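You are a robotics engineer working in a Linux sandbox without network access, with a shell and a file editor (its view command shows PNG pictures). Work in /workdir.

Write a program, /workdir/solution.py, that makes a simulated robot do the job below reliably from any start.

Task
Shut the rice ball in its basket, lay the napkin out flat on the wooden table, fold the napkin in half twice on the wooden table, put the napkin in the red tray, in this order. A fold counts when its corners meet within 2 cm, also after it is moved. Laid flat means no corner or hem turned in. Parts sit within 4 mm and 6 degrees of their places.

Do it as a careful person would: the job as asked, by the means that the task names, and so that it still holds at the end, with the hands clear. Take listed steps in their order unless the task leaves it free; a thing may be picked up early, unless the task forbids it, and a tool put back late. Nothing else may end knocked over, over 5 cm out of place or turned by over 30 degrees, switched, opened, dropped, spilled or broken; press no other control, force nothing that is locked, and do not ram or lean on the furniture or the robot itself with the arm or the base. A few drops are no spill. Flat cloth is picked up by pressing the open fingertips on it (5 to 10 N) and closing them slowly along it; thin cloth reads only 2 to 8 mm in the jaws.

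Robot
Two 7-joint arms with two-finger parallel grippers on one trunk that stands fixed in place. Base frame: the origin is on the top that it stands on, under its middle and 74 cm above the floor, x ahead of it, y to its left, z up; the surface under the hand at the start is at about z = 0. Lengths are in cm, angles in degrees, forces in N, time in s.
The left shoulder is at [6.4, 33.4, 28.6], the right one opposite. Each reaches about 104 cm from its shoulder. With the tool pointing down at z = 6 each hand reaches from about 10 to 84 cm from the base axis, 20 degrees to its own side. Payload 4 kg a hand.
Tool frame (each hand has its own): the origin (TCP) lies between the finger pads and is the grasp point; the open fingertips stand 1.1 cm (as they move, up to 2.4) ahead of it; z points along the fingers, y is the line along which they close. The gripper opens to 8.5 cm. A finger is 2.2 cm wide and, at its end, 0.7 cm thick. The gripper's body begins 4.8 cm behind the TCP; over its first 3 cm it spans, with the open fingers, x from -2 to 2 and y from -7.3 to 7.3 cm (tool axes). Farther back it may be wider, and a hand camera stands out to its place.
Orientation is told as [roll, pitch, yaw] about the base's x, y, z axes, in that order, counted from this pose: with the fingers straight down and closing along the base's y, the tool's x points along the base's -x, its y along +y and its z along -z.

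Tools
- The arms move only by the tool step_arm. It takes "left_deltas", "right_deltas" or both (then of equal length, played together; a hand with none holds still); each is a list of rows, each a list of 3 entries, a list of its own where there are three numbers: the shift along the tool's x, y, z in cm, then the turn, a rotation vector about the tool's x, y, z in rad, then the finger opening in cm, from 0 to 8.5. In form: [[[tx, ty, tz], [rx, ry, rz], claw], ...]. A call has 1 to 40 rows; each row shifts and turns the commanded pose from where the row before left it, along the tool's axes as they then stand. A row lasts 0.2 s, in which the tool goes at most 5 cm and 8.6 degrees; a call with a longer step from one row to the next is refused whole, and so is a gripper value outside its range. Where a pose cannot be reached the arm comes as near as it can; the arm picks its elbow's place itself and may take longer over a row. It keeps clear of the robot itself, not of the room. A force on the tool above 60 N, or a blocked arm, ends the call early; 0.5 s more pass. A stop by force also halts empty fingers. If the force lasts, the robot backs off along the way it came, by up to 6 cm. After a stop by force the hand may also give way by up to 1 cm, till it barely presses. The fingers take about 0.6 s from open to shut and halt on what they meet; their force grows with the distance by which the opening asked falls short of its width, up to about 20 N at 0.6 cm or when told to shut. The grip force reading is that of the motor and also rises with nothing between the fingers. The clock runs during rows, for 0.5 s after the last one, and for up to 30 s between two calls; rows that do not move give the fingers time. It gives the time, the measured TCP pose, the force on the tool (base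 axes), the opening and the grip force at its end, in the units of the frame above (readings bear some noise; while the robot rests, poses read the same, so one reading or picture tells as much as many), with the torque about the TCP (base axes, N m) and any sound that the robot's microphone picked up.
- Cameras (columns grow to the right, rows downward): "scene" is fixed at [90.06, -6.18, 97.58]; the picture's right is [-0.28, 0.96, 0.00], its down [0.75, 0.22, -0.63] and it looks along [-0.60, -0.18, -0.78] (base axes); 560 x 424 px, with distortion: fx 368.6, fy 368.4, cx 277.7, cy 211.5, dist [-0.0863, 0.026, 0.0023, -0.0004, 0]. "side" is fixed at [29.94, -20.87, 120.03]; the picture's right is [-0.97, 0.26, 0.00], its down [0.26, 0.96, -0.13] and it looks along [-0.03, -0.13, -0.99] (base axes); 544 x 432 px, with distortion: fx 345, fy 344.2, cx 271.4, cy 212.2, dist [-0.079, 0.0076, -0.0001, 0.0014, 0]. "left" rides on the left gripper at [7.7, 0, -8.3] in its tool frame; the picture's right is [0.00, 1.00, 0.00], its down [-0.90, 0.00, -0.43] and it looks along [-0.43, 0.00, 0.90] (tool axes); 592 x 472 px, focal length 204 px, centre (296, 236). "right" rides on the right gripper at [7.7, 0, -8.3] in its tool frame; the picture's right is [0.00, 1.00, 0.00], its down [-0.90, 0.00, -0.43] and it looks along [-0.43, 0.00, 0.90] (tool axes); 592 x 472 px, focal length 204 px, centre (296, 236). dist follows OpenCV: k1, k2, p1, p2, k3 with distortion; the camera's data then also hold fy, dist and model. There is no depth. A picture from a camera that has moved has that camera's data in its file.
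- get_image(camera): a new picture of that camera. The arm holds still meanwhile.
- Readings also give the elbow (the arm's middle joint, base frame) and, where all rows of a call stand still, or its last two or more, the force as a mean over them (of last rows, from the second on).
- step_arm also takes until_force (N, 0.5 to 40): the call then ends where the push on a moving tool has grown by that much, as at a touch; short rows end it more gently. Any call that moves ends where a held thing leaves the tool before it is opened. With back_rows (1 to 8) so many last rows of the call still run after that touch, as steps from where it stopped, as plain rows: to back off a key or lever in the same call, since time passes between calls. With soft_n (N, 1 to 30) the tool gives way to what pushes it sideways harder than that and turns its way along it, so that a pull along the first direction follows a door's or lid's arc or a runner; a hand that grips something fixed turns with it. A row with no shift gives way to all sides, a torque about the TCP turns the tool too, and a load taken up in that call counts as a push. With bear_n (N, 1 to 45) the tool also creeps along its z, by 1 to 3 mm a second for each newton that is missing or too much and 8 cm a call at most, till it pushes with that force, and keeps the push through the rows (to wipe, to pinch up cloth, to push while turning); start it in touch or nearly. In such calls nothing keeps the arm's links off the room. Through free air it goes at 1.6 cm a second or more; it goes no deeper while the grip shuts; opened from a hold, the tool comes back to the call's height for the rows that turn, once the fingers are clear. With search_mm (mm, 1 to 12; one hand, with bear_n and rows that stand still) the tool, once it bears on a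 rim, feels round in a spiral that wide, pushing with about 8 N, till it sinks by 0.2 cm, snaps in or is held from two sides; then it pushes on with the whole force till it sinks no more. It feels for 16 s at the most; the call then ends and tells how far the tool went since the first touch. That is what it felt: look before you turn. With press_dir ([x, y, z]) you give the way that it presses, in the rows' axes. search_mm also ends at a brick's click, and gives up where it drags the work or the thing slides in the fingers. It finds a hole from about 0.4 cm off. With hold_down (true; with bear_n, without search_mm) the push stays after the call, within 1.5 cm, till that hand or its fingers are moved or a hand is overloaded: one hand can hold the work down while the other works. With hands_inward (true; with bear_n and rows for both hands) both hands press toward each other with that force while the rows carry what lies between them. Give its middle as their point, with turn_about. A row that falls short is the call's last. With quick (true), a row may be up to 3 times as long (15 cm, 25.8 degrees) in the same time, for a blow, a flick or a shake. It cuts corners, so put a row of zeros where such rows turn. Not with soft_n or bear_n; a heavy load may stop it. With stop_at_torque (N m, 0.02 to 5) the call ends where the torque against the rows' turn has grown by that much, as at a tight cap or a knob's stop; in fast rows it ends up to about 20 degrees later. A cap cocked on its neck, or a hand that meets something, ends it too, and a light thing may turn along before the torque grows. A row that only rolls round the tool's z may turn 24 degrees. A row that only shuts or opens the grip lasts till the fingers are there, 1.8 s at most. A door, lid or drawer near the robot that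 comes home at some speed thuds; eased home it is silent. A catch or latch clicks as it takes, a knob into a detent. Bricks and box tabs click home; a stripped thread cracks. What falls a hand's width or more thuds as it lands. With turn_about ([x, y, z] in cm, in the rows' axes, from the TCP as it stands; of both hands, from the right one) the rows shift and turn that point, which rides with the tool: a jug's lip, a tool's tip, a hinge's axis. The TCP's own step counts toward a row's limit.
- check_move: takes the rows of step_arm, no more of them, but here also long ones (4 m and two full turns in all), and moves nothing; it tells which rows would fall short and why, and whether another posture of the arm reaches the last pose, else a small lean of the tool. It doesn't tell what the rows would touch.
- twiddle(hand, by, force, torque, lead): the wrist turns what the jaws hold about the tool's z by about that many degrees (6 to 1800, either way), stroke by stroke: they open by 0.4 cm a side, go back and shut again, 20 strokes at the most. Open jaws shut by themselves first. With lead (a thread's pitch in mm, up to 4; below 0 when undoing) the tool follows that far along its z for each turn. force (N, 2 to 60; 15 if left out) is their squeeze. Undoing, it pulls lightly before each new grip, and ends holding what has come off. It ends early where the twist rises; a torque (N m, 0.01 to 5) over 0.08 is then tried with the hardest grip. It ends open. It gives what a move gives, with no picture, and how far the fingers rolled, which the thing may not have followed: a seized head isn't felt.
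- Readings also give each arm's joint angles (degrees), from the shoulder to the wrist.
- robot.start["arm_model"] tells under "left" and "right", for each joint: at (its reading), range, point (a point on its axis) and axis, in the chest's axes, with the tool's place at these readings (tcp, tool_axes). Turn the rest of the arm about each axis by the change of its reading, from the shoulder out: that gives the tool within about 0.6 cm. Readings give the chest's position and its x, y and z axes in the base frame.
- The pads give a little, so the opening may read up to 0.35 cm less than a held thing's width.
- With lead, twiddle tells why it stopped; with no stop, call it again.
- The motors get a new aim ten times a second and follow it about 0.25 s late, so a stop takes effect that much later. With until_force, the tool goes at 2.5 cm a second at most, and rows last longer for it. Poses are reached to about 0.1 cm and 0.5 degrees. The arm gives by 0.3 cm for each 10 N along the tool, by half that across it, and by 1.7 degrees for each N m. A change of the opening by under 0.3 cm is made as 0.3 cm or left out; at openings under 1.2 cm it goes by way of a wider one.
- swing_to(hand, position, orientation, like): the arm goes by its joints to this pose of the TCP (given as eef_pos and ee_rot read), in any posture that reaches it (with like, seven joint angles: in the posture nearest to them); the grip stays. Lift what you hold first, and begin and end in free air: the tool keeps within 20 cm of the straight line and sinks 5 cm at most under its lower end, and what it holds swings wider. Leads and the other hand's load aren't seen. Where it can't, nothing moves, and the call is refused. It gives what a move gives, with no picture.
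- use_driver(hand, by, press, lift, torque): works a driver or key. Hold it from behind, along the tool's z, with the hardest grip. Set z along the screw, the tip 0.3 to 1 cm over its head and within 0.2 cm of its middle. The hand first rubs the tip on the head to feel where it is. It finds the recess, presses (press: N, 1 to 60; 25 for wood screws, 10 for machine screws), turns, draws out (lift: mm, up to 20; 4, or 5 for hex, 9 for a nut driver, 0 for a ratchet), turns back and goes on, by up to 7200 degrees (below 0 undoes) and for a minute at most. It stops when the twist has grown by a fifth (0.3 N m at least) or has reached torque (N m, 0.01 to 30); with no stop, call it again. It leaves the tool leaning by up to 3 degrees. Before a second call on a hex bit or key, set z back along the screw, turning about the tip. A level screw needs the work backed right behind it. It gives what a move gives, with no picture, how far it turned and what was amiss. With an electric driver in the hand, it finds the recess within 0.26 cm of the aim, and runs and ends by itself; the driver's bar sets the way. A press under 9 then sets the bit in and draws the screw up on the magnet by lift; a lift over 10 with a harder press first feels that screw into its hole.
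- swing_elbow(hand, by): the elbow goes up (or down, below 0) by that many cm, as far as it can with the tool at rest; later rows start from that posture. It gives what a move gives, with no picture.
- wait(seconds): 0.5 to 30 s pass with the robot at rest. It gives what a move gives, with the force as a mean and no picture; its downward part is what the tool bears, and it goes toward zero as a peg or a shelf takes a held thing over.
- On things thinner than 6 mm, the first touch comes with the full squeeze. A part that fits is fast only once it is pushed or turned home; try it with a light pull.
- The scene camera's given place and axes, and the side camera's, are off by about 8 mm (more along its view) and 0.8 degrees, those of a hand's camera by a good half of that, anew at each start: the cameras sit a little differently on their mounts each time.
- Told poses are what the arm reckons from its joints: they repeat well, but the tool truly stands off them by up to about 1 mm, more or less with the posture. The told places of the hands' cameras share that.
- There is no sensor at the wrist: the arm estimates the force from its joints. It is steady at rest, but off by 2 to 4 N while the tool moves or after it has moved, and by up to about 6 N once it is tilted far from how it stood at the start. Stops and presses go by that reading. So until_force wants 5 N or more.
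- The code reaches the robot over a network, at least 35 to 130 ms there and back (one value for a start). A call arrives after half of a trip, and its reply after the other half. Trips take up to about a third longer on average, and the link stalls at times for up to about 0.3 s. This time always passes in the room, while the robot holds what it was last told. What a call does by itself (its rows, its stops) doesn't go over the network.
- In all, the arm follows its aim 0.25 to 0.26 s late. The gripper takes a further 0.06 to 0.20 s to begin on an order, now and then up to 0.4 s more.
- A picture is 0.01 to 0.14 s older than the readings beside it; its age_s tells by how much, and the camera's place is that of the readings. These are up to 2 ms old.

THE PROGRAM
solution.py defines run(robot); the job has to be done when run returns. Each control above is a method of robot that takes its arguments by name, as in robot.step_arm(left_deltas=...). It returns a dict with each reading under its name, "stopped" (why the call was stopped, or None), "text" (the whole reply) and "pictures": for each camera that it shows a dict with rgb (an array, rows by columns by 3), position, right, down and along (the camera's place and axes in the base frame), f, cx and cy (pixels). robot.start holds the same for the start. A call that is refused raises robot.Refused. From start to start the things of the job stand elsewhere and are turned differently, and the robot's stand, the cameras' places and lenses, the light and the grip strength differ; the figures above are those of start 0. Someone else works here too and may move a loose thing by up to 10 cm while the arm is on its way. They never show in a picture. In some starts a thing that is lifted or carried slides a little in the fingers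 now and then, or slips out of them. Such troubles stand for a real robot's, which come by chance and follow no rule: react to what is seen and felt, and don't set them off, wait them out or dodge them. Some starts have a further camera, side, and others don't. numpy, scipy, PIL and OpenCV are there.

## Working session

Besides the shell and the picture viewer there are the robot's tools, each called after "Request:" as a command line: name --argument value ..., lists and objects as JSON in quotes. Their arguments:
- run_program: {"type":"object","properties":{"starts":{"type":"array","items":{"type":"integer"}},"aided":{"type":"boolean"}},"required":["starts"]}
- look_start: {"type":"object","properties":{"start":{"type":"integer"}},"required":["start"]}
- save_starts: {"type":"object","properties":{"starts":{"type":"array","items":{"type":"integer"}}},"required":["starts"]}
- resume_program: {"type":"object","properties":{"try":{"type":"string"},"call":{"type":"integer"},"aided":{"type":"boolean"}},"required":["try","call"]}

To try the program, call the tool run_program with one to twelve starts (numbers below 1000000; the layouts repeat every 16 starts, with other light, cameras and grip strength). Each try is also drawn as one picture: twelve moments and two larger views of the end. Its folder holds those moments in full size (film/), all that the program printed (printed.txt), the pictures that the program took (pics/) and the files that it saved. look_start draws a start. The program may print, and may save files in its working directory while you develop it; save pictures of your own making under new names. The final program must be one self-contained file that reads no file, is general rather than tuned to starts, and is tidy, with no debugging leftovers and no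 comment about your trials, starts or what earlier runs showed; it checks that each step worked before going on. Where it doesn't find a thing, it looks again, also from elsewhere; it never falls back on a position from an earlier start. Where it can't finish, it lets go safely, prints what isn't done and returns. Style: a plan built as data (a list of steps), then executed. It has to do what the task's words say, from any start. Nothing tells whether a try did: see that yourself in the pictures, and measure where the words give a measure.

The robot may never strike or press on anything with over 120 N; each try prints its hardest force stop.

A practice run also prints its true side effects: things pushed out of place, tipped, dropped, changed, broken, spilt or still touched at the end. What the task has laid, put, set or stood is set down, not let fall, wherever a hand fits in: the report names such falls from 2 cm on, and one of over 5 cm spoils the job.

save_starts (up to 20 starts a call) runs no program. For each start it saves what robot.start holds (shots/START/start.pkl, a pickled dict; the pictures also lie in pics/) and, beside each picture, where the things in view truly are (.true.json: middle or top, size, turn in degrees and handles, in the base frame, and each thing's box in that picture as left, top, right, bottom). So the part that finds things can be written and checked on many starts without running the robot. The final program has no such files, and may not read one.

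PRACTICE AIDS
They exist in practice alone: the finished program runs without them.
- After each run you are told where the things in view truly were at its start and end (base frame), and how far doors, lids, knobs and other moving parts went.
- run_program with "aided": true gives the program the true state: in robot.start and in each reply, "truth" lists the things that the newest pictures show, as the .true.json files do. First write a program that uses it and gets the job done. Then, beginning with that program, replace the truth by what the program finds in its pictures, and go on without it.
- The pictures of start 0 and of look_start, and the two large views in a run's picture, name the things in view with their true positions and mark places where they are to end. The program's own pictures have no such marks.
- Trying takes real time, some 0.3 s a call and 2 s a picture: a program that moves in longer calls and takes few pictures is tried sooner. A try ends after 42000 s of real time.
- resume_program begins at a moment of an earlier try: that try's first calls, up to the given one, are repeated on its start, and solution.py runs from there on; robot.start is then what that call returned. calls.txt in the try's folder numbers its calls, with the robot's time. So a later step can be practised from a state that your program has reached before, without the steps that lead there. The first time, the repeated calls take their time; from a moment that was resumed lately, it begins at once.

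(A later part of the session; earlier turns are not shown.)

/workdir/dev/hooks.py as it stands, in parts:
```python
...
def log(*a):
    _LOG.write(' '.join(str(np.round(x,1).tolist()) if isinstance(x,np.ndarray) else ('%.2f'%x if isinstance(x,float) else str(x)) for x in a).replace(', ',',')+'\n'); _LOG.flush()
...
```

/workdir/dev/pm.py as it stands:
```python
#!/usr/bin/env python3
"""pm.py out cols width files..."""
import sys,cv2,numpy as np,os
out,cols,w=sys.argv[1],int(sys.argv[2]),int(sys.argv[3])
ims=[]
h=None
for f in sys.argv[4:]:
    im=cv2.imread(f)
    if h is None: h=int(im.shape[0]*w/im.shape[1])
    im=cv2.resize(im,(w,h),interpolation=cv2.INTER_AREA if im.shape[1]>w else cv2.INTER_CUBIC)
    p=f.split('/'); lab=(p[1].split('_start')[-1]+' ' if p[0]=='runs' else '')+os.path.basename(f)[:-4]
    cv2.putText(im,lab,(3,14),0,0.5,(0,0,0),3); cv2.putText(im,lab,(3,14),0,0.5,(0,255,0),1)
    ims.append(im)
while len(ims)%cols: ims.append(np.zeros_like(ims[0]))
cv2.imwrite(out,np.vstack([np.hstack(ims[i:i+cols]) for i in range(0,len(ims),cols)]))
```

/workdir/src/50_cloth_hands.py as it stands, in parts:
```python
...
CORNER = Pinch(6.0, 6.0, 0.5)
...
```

View /workdir/v/a.png

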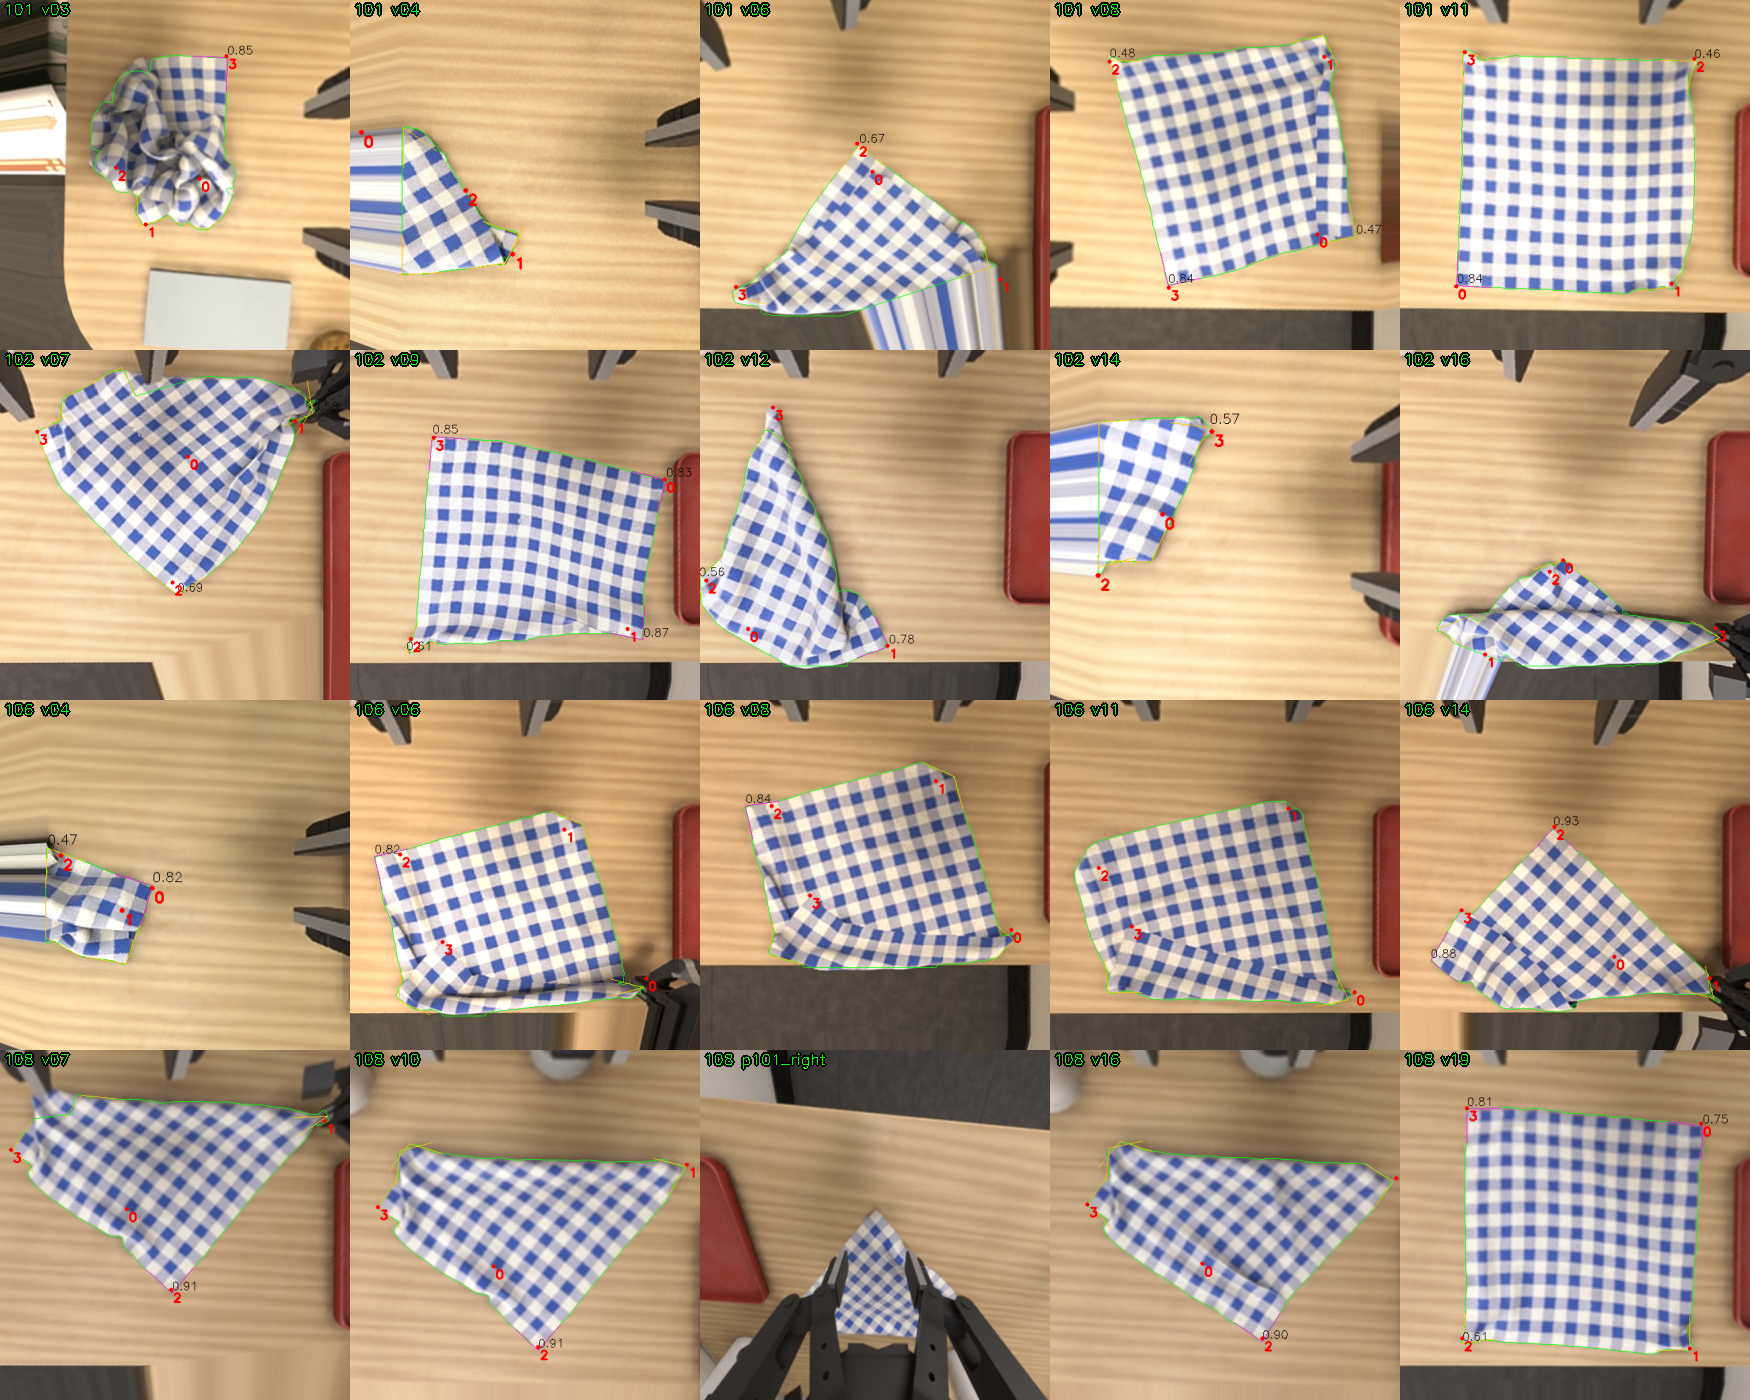

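```bash
cd /workdir && cat > dev/fl.sh <<'EOF'
#!/bin/bash
# fl.sh run starts... : condensed flatten log
cd /workdir; r=$1; shift
for s in "$@"; do echo "== $s"; awk '/STEP make_room/{f=1} f' runs/${r}_start$s/log.txt | grep -E "^   (Q|A|D|PINCH|CORNER|TIGHT|FLAT|NAP v|HEMS)|^STEP" | sed -E 's/^ +//; s/NAP (v[0-9]+) .*\]\] ([0-9.]+) top.*/\1:\2/; s/stopped in row.*\[/stop [/; s/ bias.*//; s/ off.*//; s/HEMS (\[[^]]*\]).*/HEMS \1/; s/CORNER (.)[a-z]* \[[^]]*\]/C\1/; s/ most [0-9.]*//; s/np.float64//g; s/^(STEP.*)/\1@/' | tr '\n' '|' | tr '@' '\n'; done
EOF
chmod +x dev/fl.sh; dev/fl.sh 042 109 110 111
```

```text
== 109
STEP make_room True t=101 call 66
|v01:0.33|v02:0.33|v03:0.33|v04:0.33|Q [4.2,-71.5] blue 0|PINCH [0.0]|v05:0.33|FLAT? area 0.343 marks 3 spread False|STEP lay_out False t=140 call 86
|Q [3.8,-71.8] blue 0|PINCH [0.2]|v06:0.26|A 0.24 (1,0) way 1|v07:0.26|Cl [-1.5,1.9]|PINCH [0.2]|TIGHT to 30.69 stop [0.2,0.2]|v08:0.59|D [(0.88,(0,0))]|v09:0.59|Cr [0.0,-1.3]|PINCH [0.15]|TIGHT to 33.24 None [0.2,0.15]|v10:0.57|FLAT? area 0.593 marks 56 spread False|STEP lay_out False t=231 call 126
|Q [43.1,0.8] blue 1|PINCH [0.2]|v11:0.39|A 0.63 (0,1) way 1|v12:0.39|Cl [5.4,4.1]|PINCH [0.15]|TIGHT to 41.78 None [0.15,0.2]|v13:0.75|D [(0.88,(0,0))]|v14:0.75|Cr [0.4,-1.6]|PINCH [0.15]|TIGHT to 33.22 None [0.15,0.15]|v15:0.90|FLAT? area 0.927 marks 95 spread False|STEP lay_out False t=315 call 164
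|HEMS [3.0,8.7,8.3,3.7]|v16:0.90|Cl [0.2,-4.7]|v17:0.90|Cr [3.3,-2.7]|PINCH [0.15,0.15]|TIGHT to 32.90 None [0.15,0.15]|v18:0.95|FLAT? area 0.983 marks 97 spread False|STEP lay_out False t=347 call 179
|== 110
STEP make_room True t=92 call 64
|v01:0.34|v02:0.34|v03:0.34|v04:0.34|Q [6.0,-68.8] blue 0|PINCH [0.19]|v05:0.34|A 0.52 (0,1) way -1|v06:0.34|Cl None|PINCH [0.72]|TIGHT to 31.21 stop [0.0,0.19]|v07:0.45|v08:0.45|v09:0.45|FLAT? area 0.466 marks 40 spread False|STEP lay_out False t=166 call 102
|Q [48.2,-25.8] blue 0|PINCH [0.19]|v10:0.31|A 0.73 (1,1) way 1|v11:0.31|Cl [1.5,4.6]|PINCH [0.16]|TIGHT to 32.90 stop [0.16,0.19]|v12:0.51|D []|v13:0.52|v14:0.52|FLAT? area 0.546 marks 52 spread False|STEP lay_out False t=226 call 133
|Q [51.3,4.7] blue 0|PINCH [0.24]|v15:0.21|v16:0.23|v17:0.23|FLAT? area 0.242 marks 1 spread False|STEP lay_out False t=262 call 150
|Q [28.2,-18.0] blue 0|PINCH [0.29]|v18:0.24|A 0.28 (1,1) way 1|v19:0.24|Cl [2.6,5.3]|PINCH [0.19]|TIGHT to 30.29 stop [0.19,0.29]|v20:0.40|D [(0.62,(0,1))]|v21:0.40|Cr [1.1,0.1]|PINCH [0.16]|TIGHT to 33.18 None [0.16,0.16]|v22:0.92|FLAT? area 0.949 marks 96 spread False|STEP lay_out False t=349 call 189
|== 111
STEP make_room True t=100 call 64
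|v01:0.32|v02:0.32|v03:0.32|v04:0.32|Q [13.9,-82.8] blue 0|PINCH [0.22]|v05:0.29|A 0.70 (1,1) way 1|v06:0.29|Cl [1.1,2.3]|PINCH [0.22]|TIGHT to 41.98 None [0.22,0.22]|v07:0.56|D [(0.88,(0,1))]|v08:0.56|Cr [-1.6,-0.1]|PINCH [0.0]|v09:0.58|v10:0.58|FLAT? area 0.600 marks 57 spread False|STEP lay_out False t=187 call 110
|Q [35.2,-10.0] blue 0|PINCH [0.22]|v11:0.32|A 0.59 (1,1) way 1|v12:0.32|Cl [-0.0,5.5]|PINCH [0.14]|TIGHT to 34.42 stop [0.14,0.22]|v13:0.43|D [(0.9,(0,0))]|v14:0.43|Cr [1.7,1.1]|PINCH [0.14]|TIGHT to 33.22 None [0.14,0.14]|v15:0.35|v16:0.35|FLAT? area 0.361 marks 23 spread False|STEP lay_out False t=268 call 150
|Q [38.5,-10.6] blue 0|PINCH [0.32]|v17:0.40|A 0.71 (1,1) way 1|v18:0.40|Cl [0.2,4.7]|PINCH [0.14]|TIGHT to 31.40 stop [0.14,0.36]|v19:0.67|D []|v20:0.70|FLAT? area 0.748 marks 62 spread False|STEP lay_out False t=326 call 178
|HEMS [2.0,2.7,4.4,0.4]|v21:0.70|Cl [-3.2,2.9]|v22:0.70|Cr None|v23:0.70|FLAT? area 0.744 marks 62 spread False|STEP lay_out False t=332 call 183
|
```

```bash
cd /workdir && python3 dev/pm.py v/a.png 6 300 runs/042_start109/v{05,06,07,08,10,15}.png runs/042_start110/v{05,06,09,10,12,15}.png runs/042_start110/v{18,20}.png runs/042_start111/v{07,08,10,11,13,16,17,19,20,22}.png
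```

```text
[ WARN:0@0.076] global loadsave.cpp:275 findDecoder imread_('runs/042_start110/v15.png'): can't open/read file: check file path/integrity
Traceback (most recent call last):
  File "/workdir/dev/pm.py", line 10, in <module>
    im=cv2.resize(im,(w,h),interpolation=cv2.INTER_AREA if im.shape[1]>w else cv2.INTER_CUBIC)
                                                           ^^^^^^^^
AttributeError: 'NoneType' object has no attribute 'shape'
```

View /workdir/v/a.png

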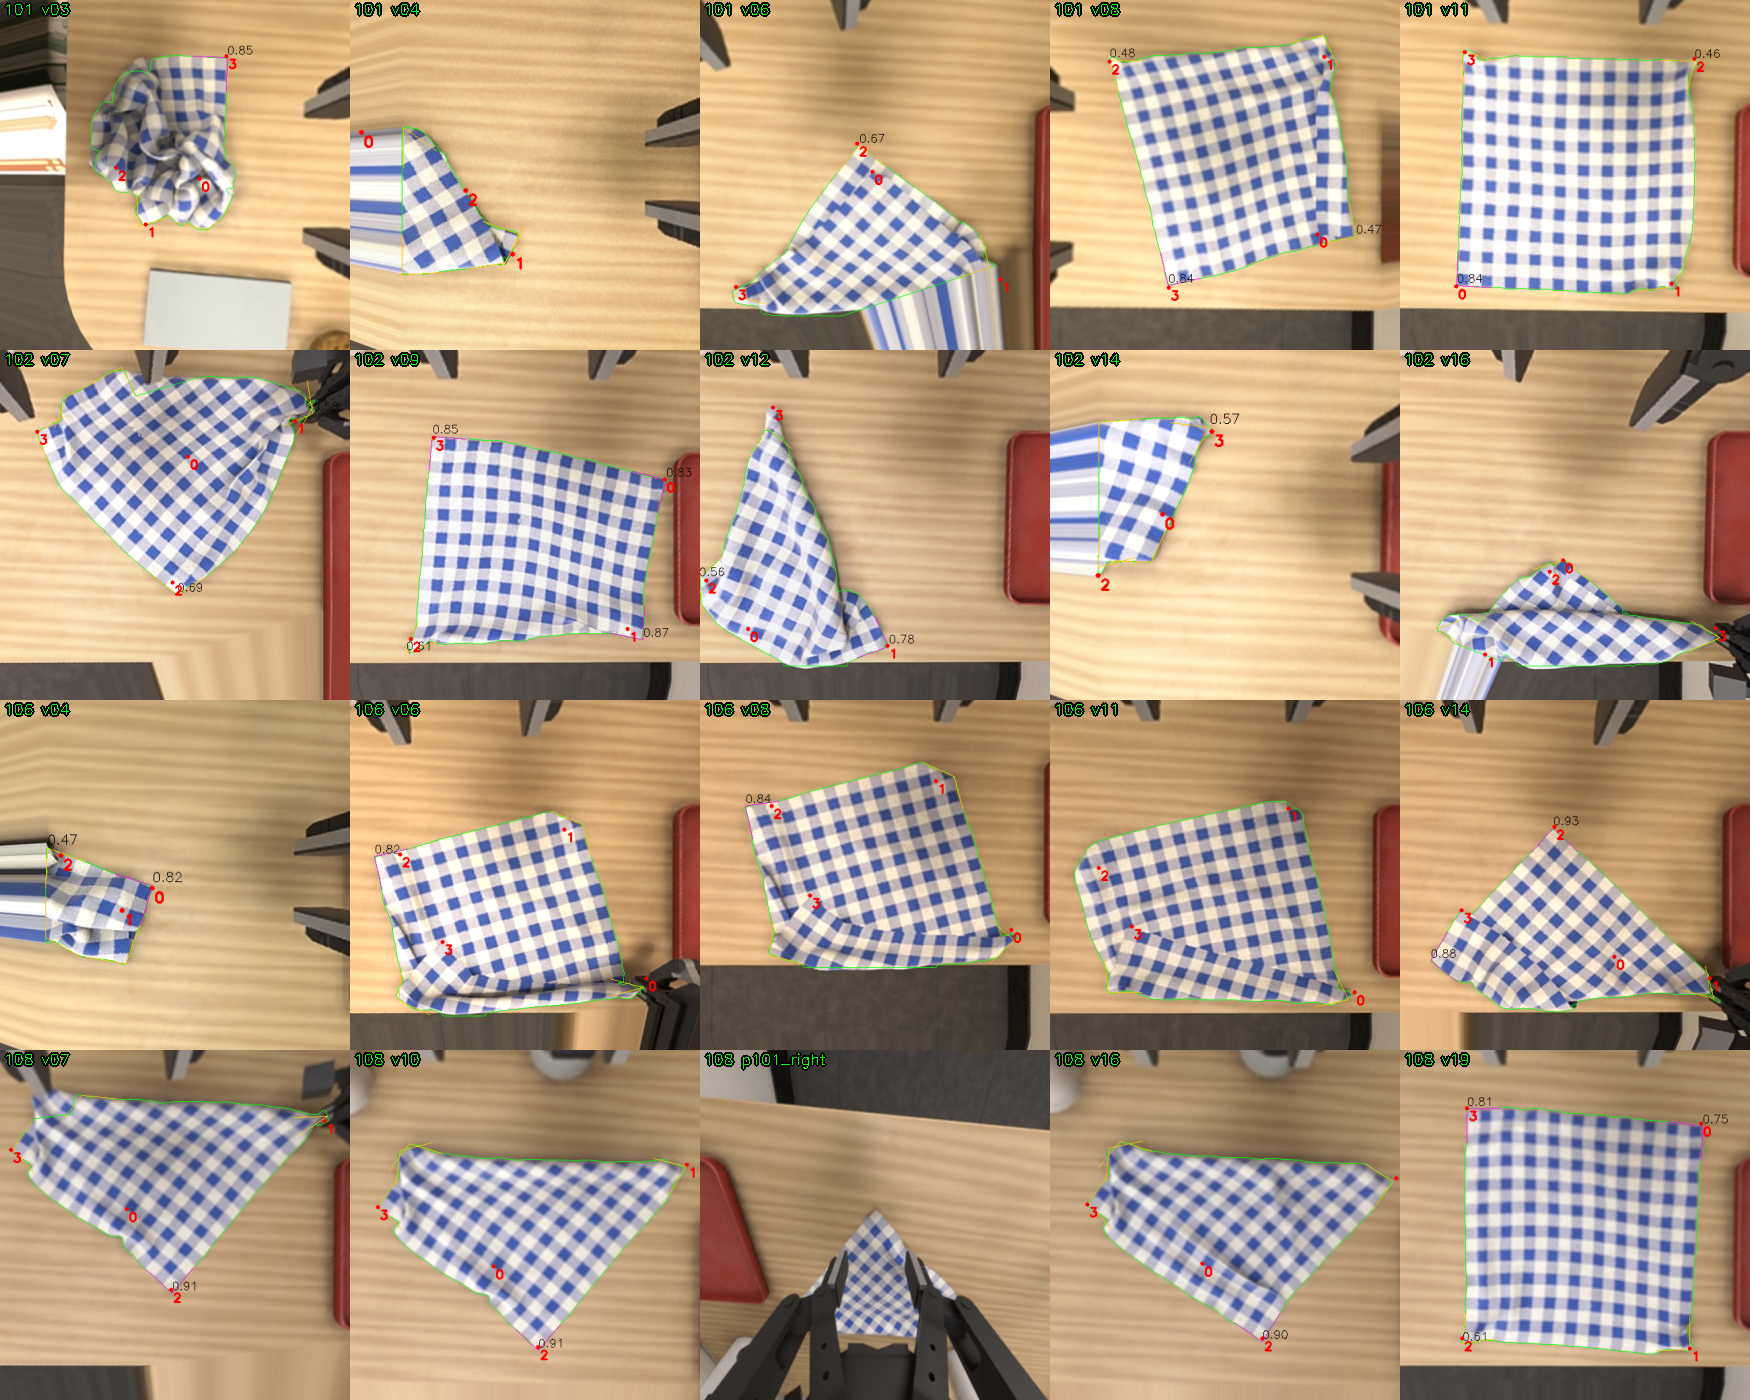

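```bash
cd /workdir && sed -i 's/    im=cv2.imread(f)/    im=cv2.imread(f) if os.path.exists(f) else np.zeros((100,100,3),np.uint8)/' dev/pm.py && python3 dev/pm.py v/a.png 6 300 runs/042_start109/v{05,06,07,08,10,15}.png runs/042_start110/v{05,06,09,10,12,17}.png runs/042_start110/v{18,20}.png runs/042_start111/v{07,08,10,11,13,16,17,19,20,22}.png && echo ok
```

```text
ok
```

View /workdir/v/a.png

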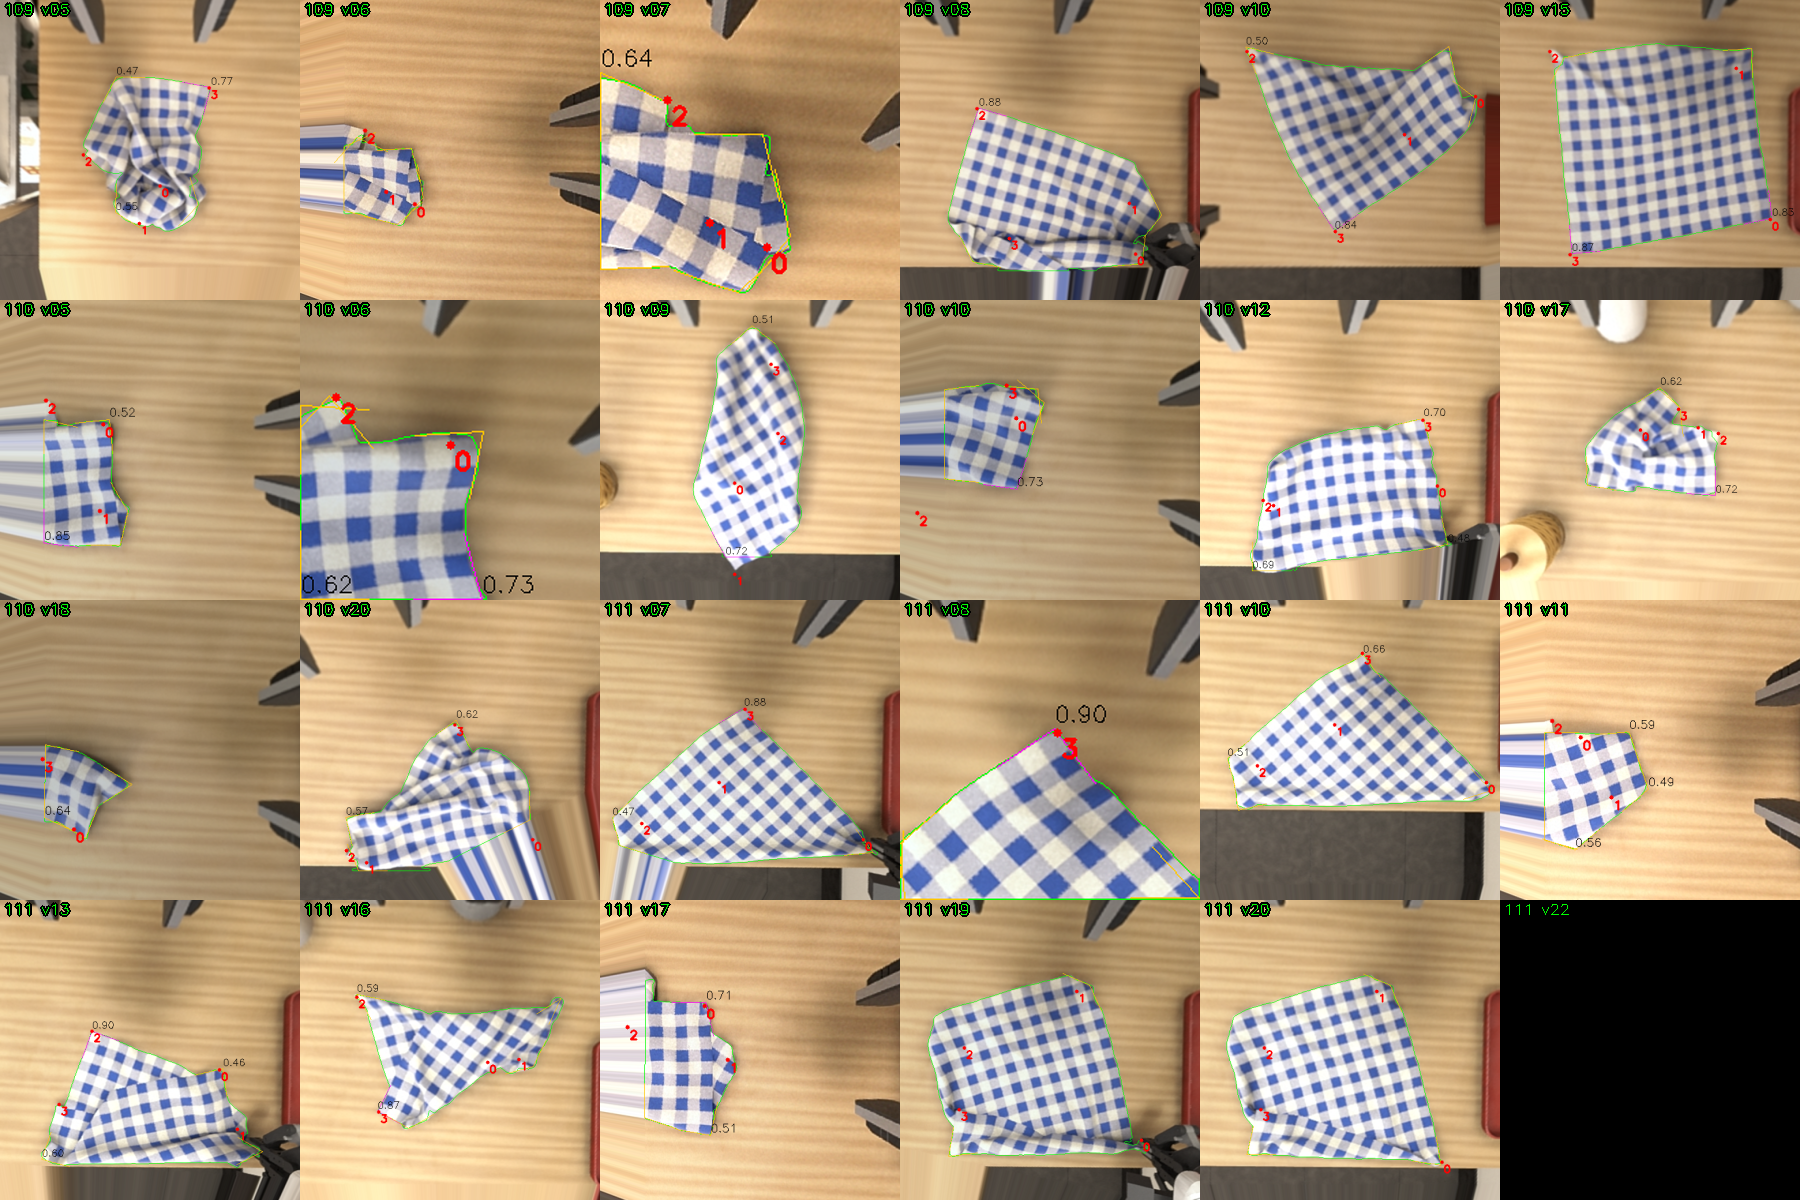

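```bash
cd /workdir && for d in runs/042_start*; do grep -E "NAP hang" -B1 -A5 $d/log.txt | grep -E "NAP hang|NAP v" | sed -E 's/^ +NAP //; s/ top.*//' | paste - - | sed "s/^/${d##*start} /"; done | cut -c1-190
```

```text
100 hang [[35.0,7.9,27.9],[39.1,13.9,10.6],[35.4,2.9,12.8],[31.0,5.8,35.4]] 0.12	v05 [[34.6,-24.1,0.9],[40.6,-2.4,0.2],[33.5,-12.8,0.1],[30.7,-32.7,0.9]] 0.33
101 hang [[26.2,1.6,23.1],[41.4,10.3,5.8],[37.4,7.6,14.0],[32.2,4.1,37.8]] 0.12	v04 [[27.9,-23.6,0.1],[43.2,-4.6,0.4],[35.2,-10.5,0.1],[32.8,-37.3,1.1]] 0.35
102 hang [[31.6,-1.1,21.5],[38.7,9.1,5.5],[35.6,8.2,12.6],[29.9,1.0,36.7]] 0.13	v05 [[30.5,-27.2,0.1],[42.9,-9.6,0.3],[37.1,-13.2,0.1],[30.2,-39.0,0.1]] 0.28
102 hang [[51.2,-13.1,18.0],[55.7,-12.4,38.1],[56.6,-11.1,21.9],[48.3,-15.0,8.0]] 0.14	v14 [[31.3,-14.6,0.7],[34.0,-37.7,3.0],[39.0,-22.7,0.9],[20.9,-8.4,0.7]] 0.34
102 hang [[36.2,0.5,37.9],[27.0,4.9,14.8],[35.2,0.7,36.9],[34.6,-2.7,23.5]] 0.10	v20 [[36.0,-39.7,1.1],[28.1,-13.4,0.5],[34.4,-38.3,0.1],[36.4,-31.6,0.7]] 0.21
103 hang [[30.1,1.6,19.5],[40.3,11.8,4.9],[35.0,9.8,14.7],[33.4,2.9,38.5]] 0.14	v06 [[27.4,-25.8,0.1],[42.3,-1.9,0.3],[29.4,-13.1,0.1],[33.7,-38.7,1.8]] 0.35
104 hang [[33.4,7.9,21.3],[25.0,5.5,5.5],[29.4,7.7,12.4],[32.4,11.7,38.5]] 0.13	v04 [[32.9,-18.3,0.4],[24.8,-5.0,1.0],[31.2,-9.1,0.1],[34.7,-31.3,3.5]] 0.27
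105 hang [[37.6,11.4,15.3],[34.5,1.4,5.7],[29.5,11.1,19.6],[32.1,9.6,37.6]] 0.11	v04 [[40.0,-10.2,0.4],[35.0,-6.1,0.2],[31.2,-13.7,1.4],[32.0,-30.8,3.1]] 0.28
106 hang [[36.1,10.1,14.0],[36.8,-3.4,6.7],[32.5,8.1,22.5],[31.1,5.0,37.1]] 0.13	v04 [[34.7,-9.3,0.1],[37.5,-13.1,0.2],[30.6,-20.8,3.0],[31.5,-34.2,2.9]] 0.25
106 hang [[51.9,-14.8,20.3],[51.4,-16.7,11.7],[56.4,-18.3,20.0],[46.7,-13.3,38.7]] 0.11	v12 [[35.0,-16.0,0.1],[31.3,-10.0,0.1],[38.2,-25.0,0.3],[27.5,-37.6,1.2]] 0.38
107 hang [[25.2,-2.0,24.3],[34.8,7.9,8.8],[30.6,7.2,15.2],[27.1,0.8,35.6]] 0.12	v05 [[25.4,-31.6,1.2],[31.7,-8.1,1.2],[27.5,-14.3,0.1],[27.8,-37.0,0.1]] 0.27
108 hang [[32.2,2.3,22.9],[34.3,15.1,4.0],[35.3,4.1,11.5],[30.4,8.4,36.9]] 0.13	v05 [[30.9,-21.0,0.7],[37.2,2.7,0.2],[34.8,-16.5,0.1],[30.3,-38.0,1.0]] 0.40
108 hang [[33.3,-10.3,0.2],[20.6,18.5,0.1],[44.4,-1.4,0.9],[24.5,-27.4,0.2]] 0.59	v14 [[33.3,-10.3,0.2],[20.6,18.5,0.1],[44.4,-1.4,0.9],[24.5,-27.4,0.2]] 0.59
109 hang [[39.9,12.2,14.3],[38.3,1.2,5.4],[34.9,9.5,19.5],[34.5,12.4,39.8]] 0.12	v06 [[40.7,-8.2,1.1],[38.9,-12.4,0.1],[29.9,-15.5,0.1],[33.8,-29.7,7.5]] 0.26
109 hang [[47.5,3.8,22.5],[37.3,3.0,6.9],[45.9,-0.8,14.7],[44.8,-0.2,38.4]] 0.13	v11 [[41.9,-25.0,0.1],[24.8,-4.7,0.1],[37.0,-16.6,0.1],[34.6,-34.4,0.8]] 0.39
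110 hang [[30.4,12.5,18.4],[38.7,2.4,6.9],[29.5,7.8,20.9],[33.0,8.4,38.3]] 0.12	v05 [[28.8,-9.9,0.1],[41.5,-10.4,0.5],[25.3,-18.3,0.1],[32.3,-33.6,2.6]] 0.34
110 hang [[27.1,5.6,12.1],[34.4,7.8,34.0],[30.0,4.9,24.3],[25.4,7.0,6.6]] 0.13	v10 [[27.9,-8.0,0.4],[36.4,-30.5,0.6],[41.8,-22.5,1.9],[23.1,-9.4,0.2]] 0.31
110 hang [[45.7,7.5,30.1],[44.0,-0.9,15.7],[48.5,-2.7,9.6],[43.1,10.1,23.1]] 0.10	v15 [[25.9,-29.3,4.0],[25.3,-19.1,1.7],[26.3,-15.7,0.1],[22.3,-22.7,0.1]] 0.21
110 hang [[42.5,3.5,15.0],[33.3,6.2,43.6],[30.4,6.0,42.7],[35.7,5.3,16.0]] 0.09	v18 [[44.2,-14.2,0.1],[33.3,-36.7,7.6],[30.4,-36.5,6.6],[33.9,-18.8,1.2]] 0.24
111 hang [[24.8,13.9,10.1],[31.9,6.8,23.9],[34.0,8.3,38.2],[31.9,1.7,13.2]] 0.10	v05 [[23.4,-3.3,1.2],[31.8,-20.9,1.4],[33.9,-35.4,2.1],[31.4,-12.7,0.1]] 0.29
111 hang [[32.3,4.6,13.8],[40.6,5.8,7.6],[30.4,10.5,21.6],[30.6,8.7,35.8]] 0.12	v11 [[31.1,-13.2,0.8],[39.9,-8.7,0.2],[28.7,-17.4,0.1],[29.5,-32.1,1.4]] 0.32
111 hang [[27.2,5.6,15.0],[35.2,1.5,7.6],[29.2,1.7,24.2],[30.3,4.0,43.0]] 0.12	v17 [[26.5,-9.7,1.5],[34.4,-6.3,0.1],[29.6,-21.0,0.1],[29.6,-39.0,7.2]] 0.40
```

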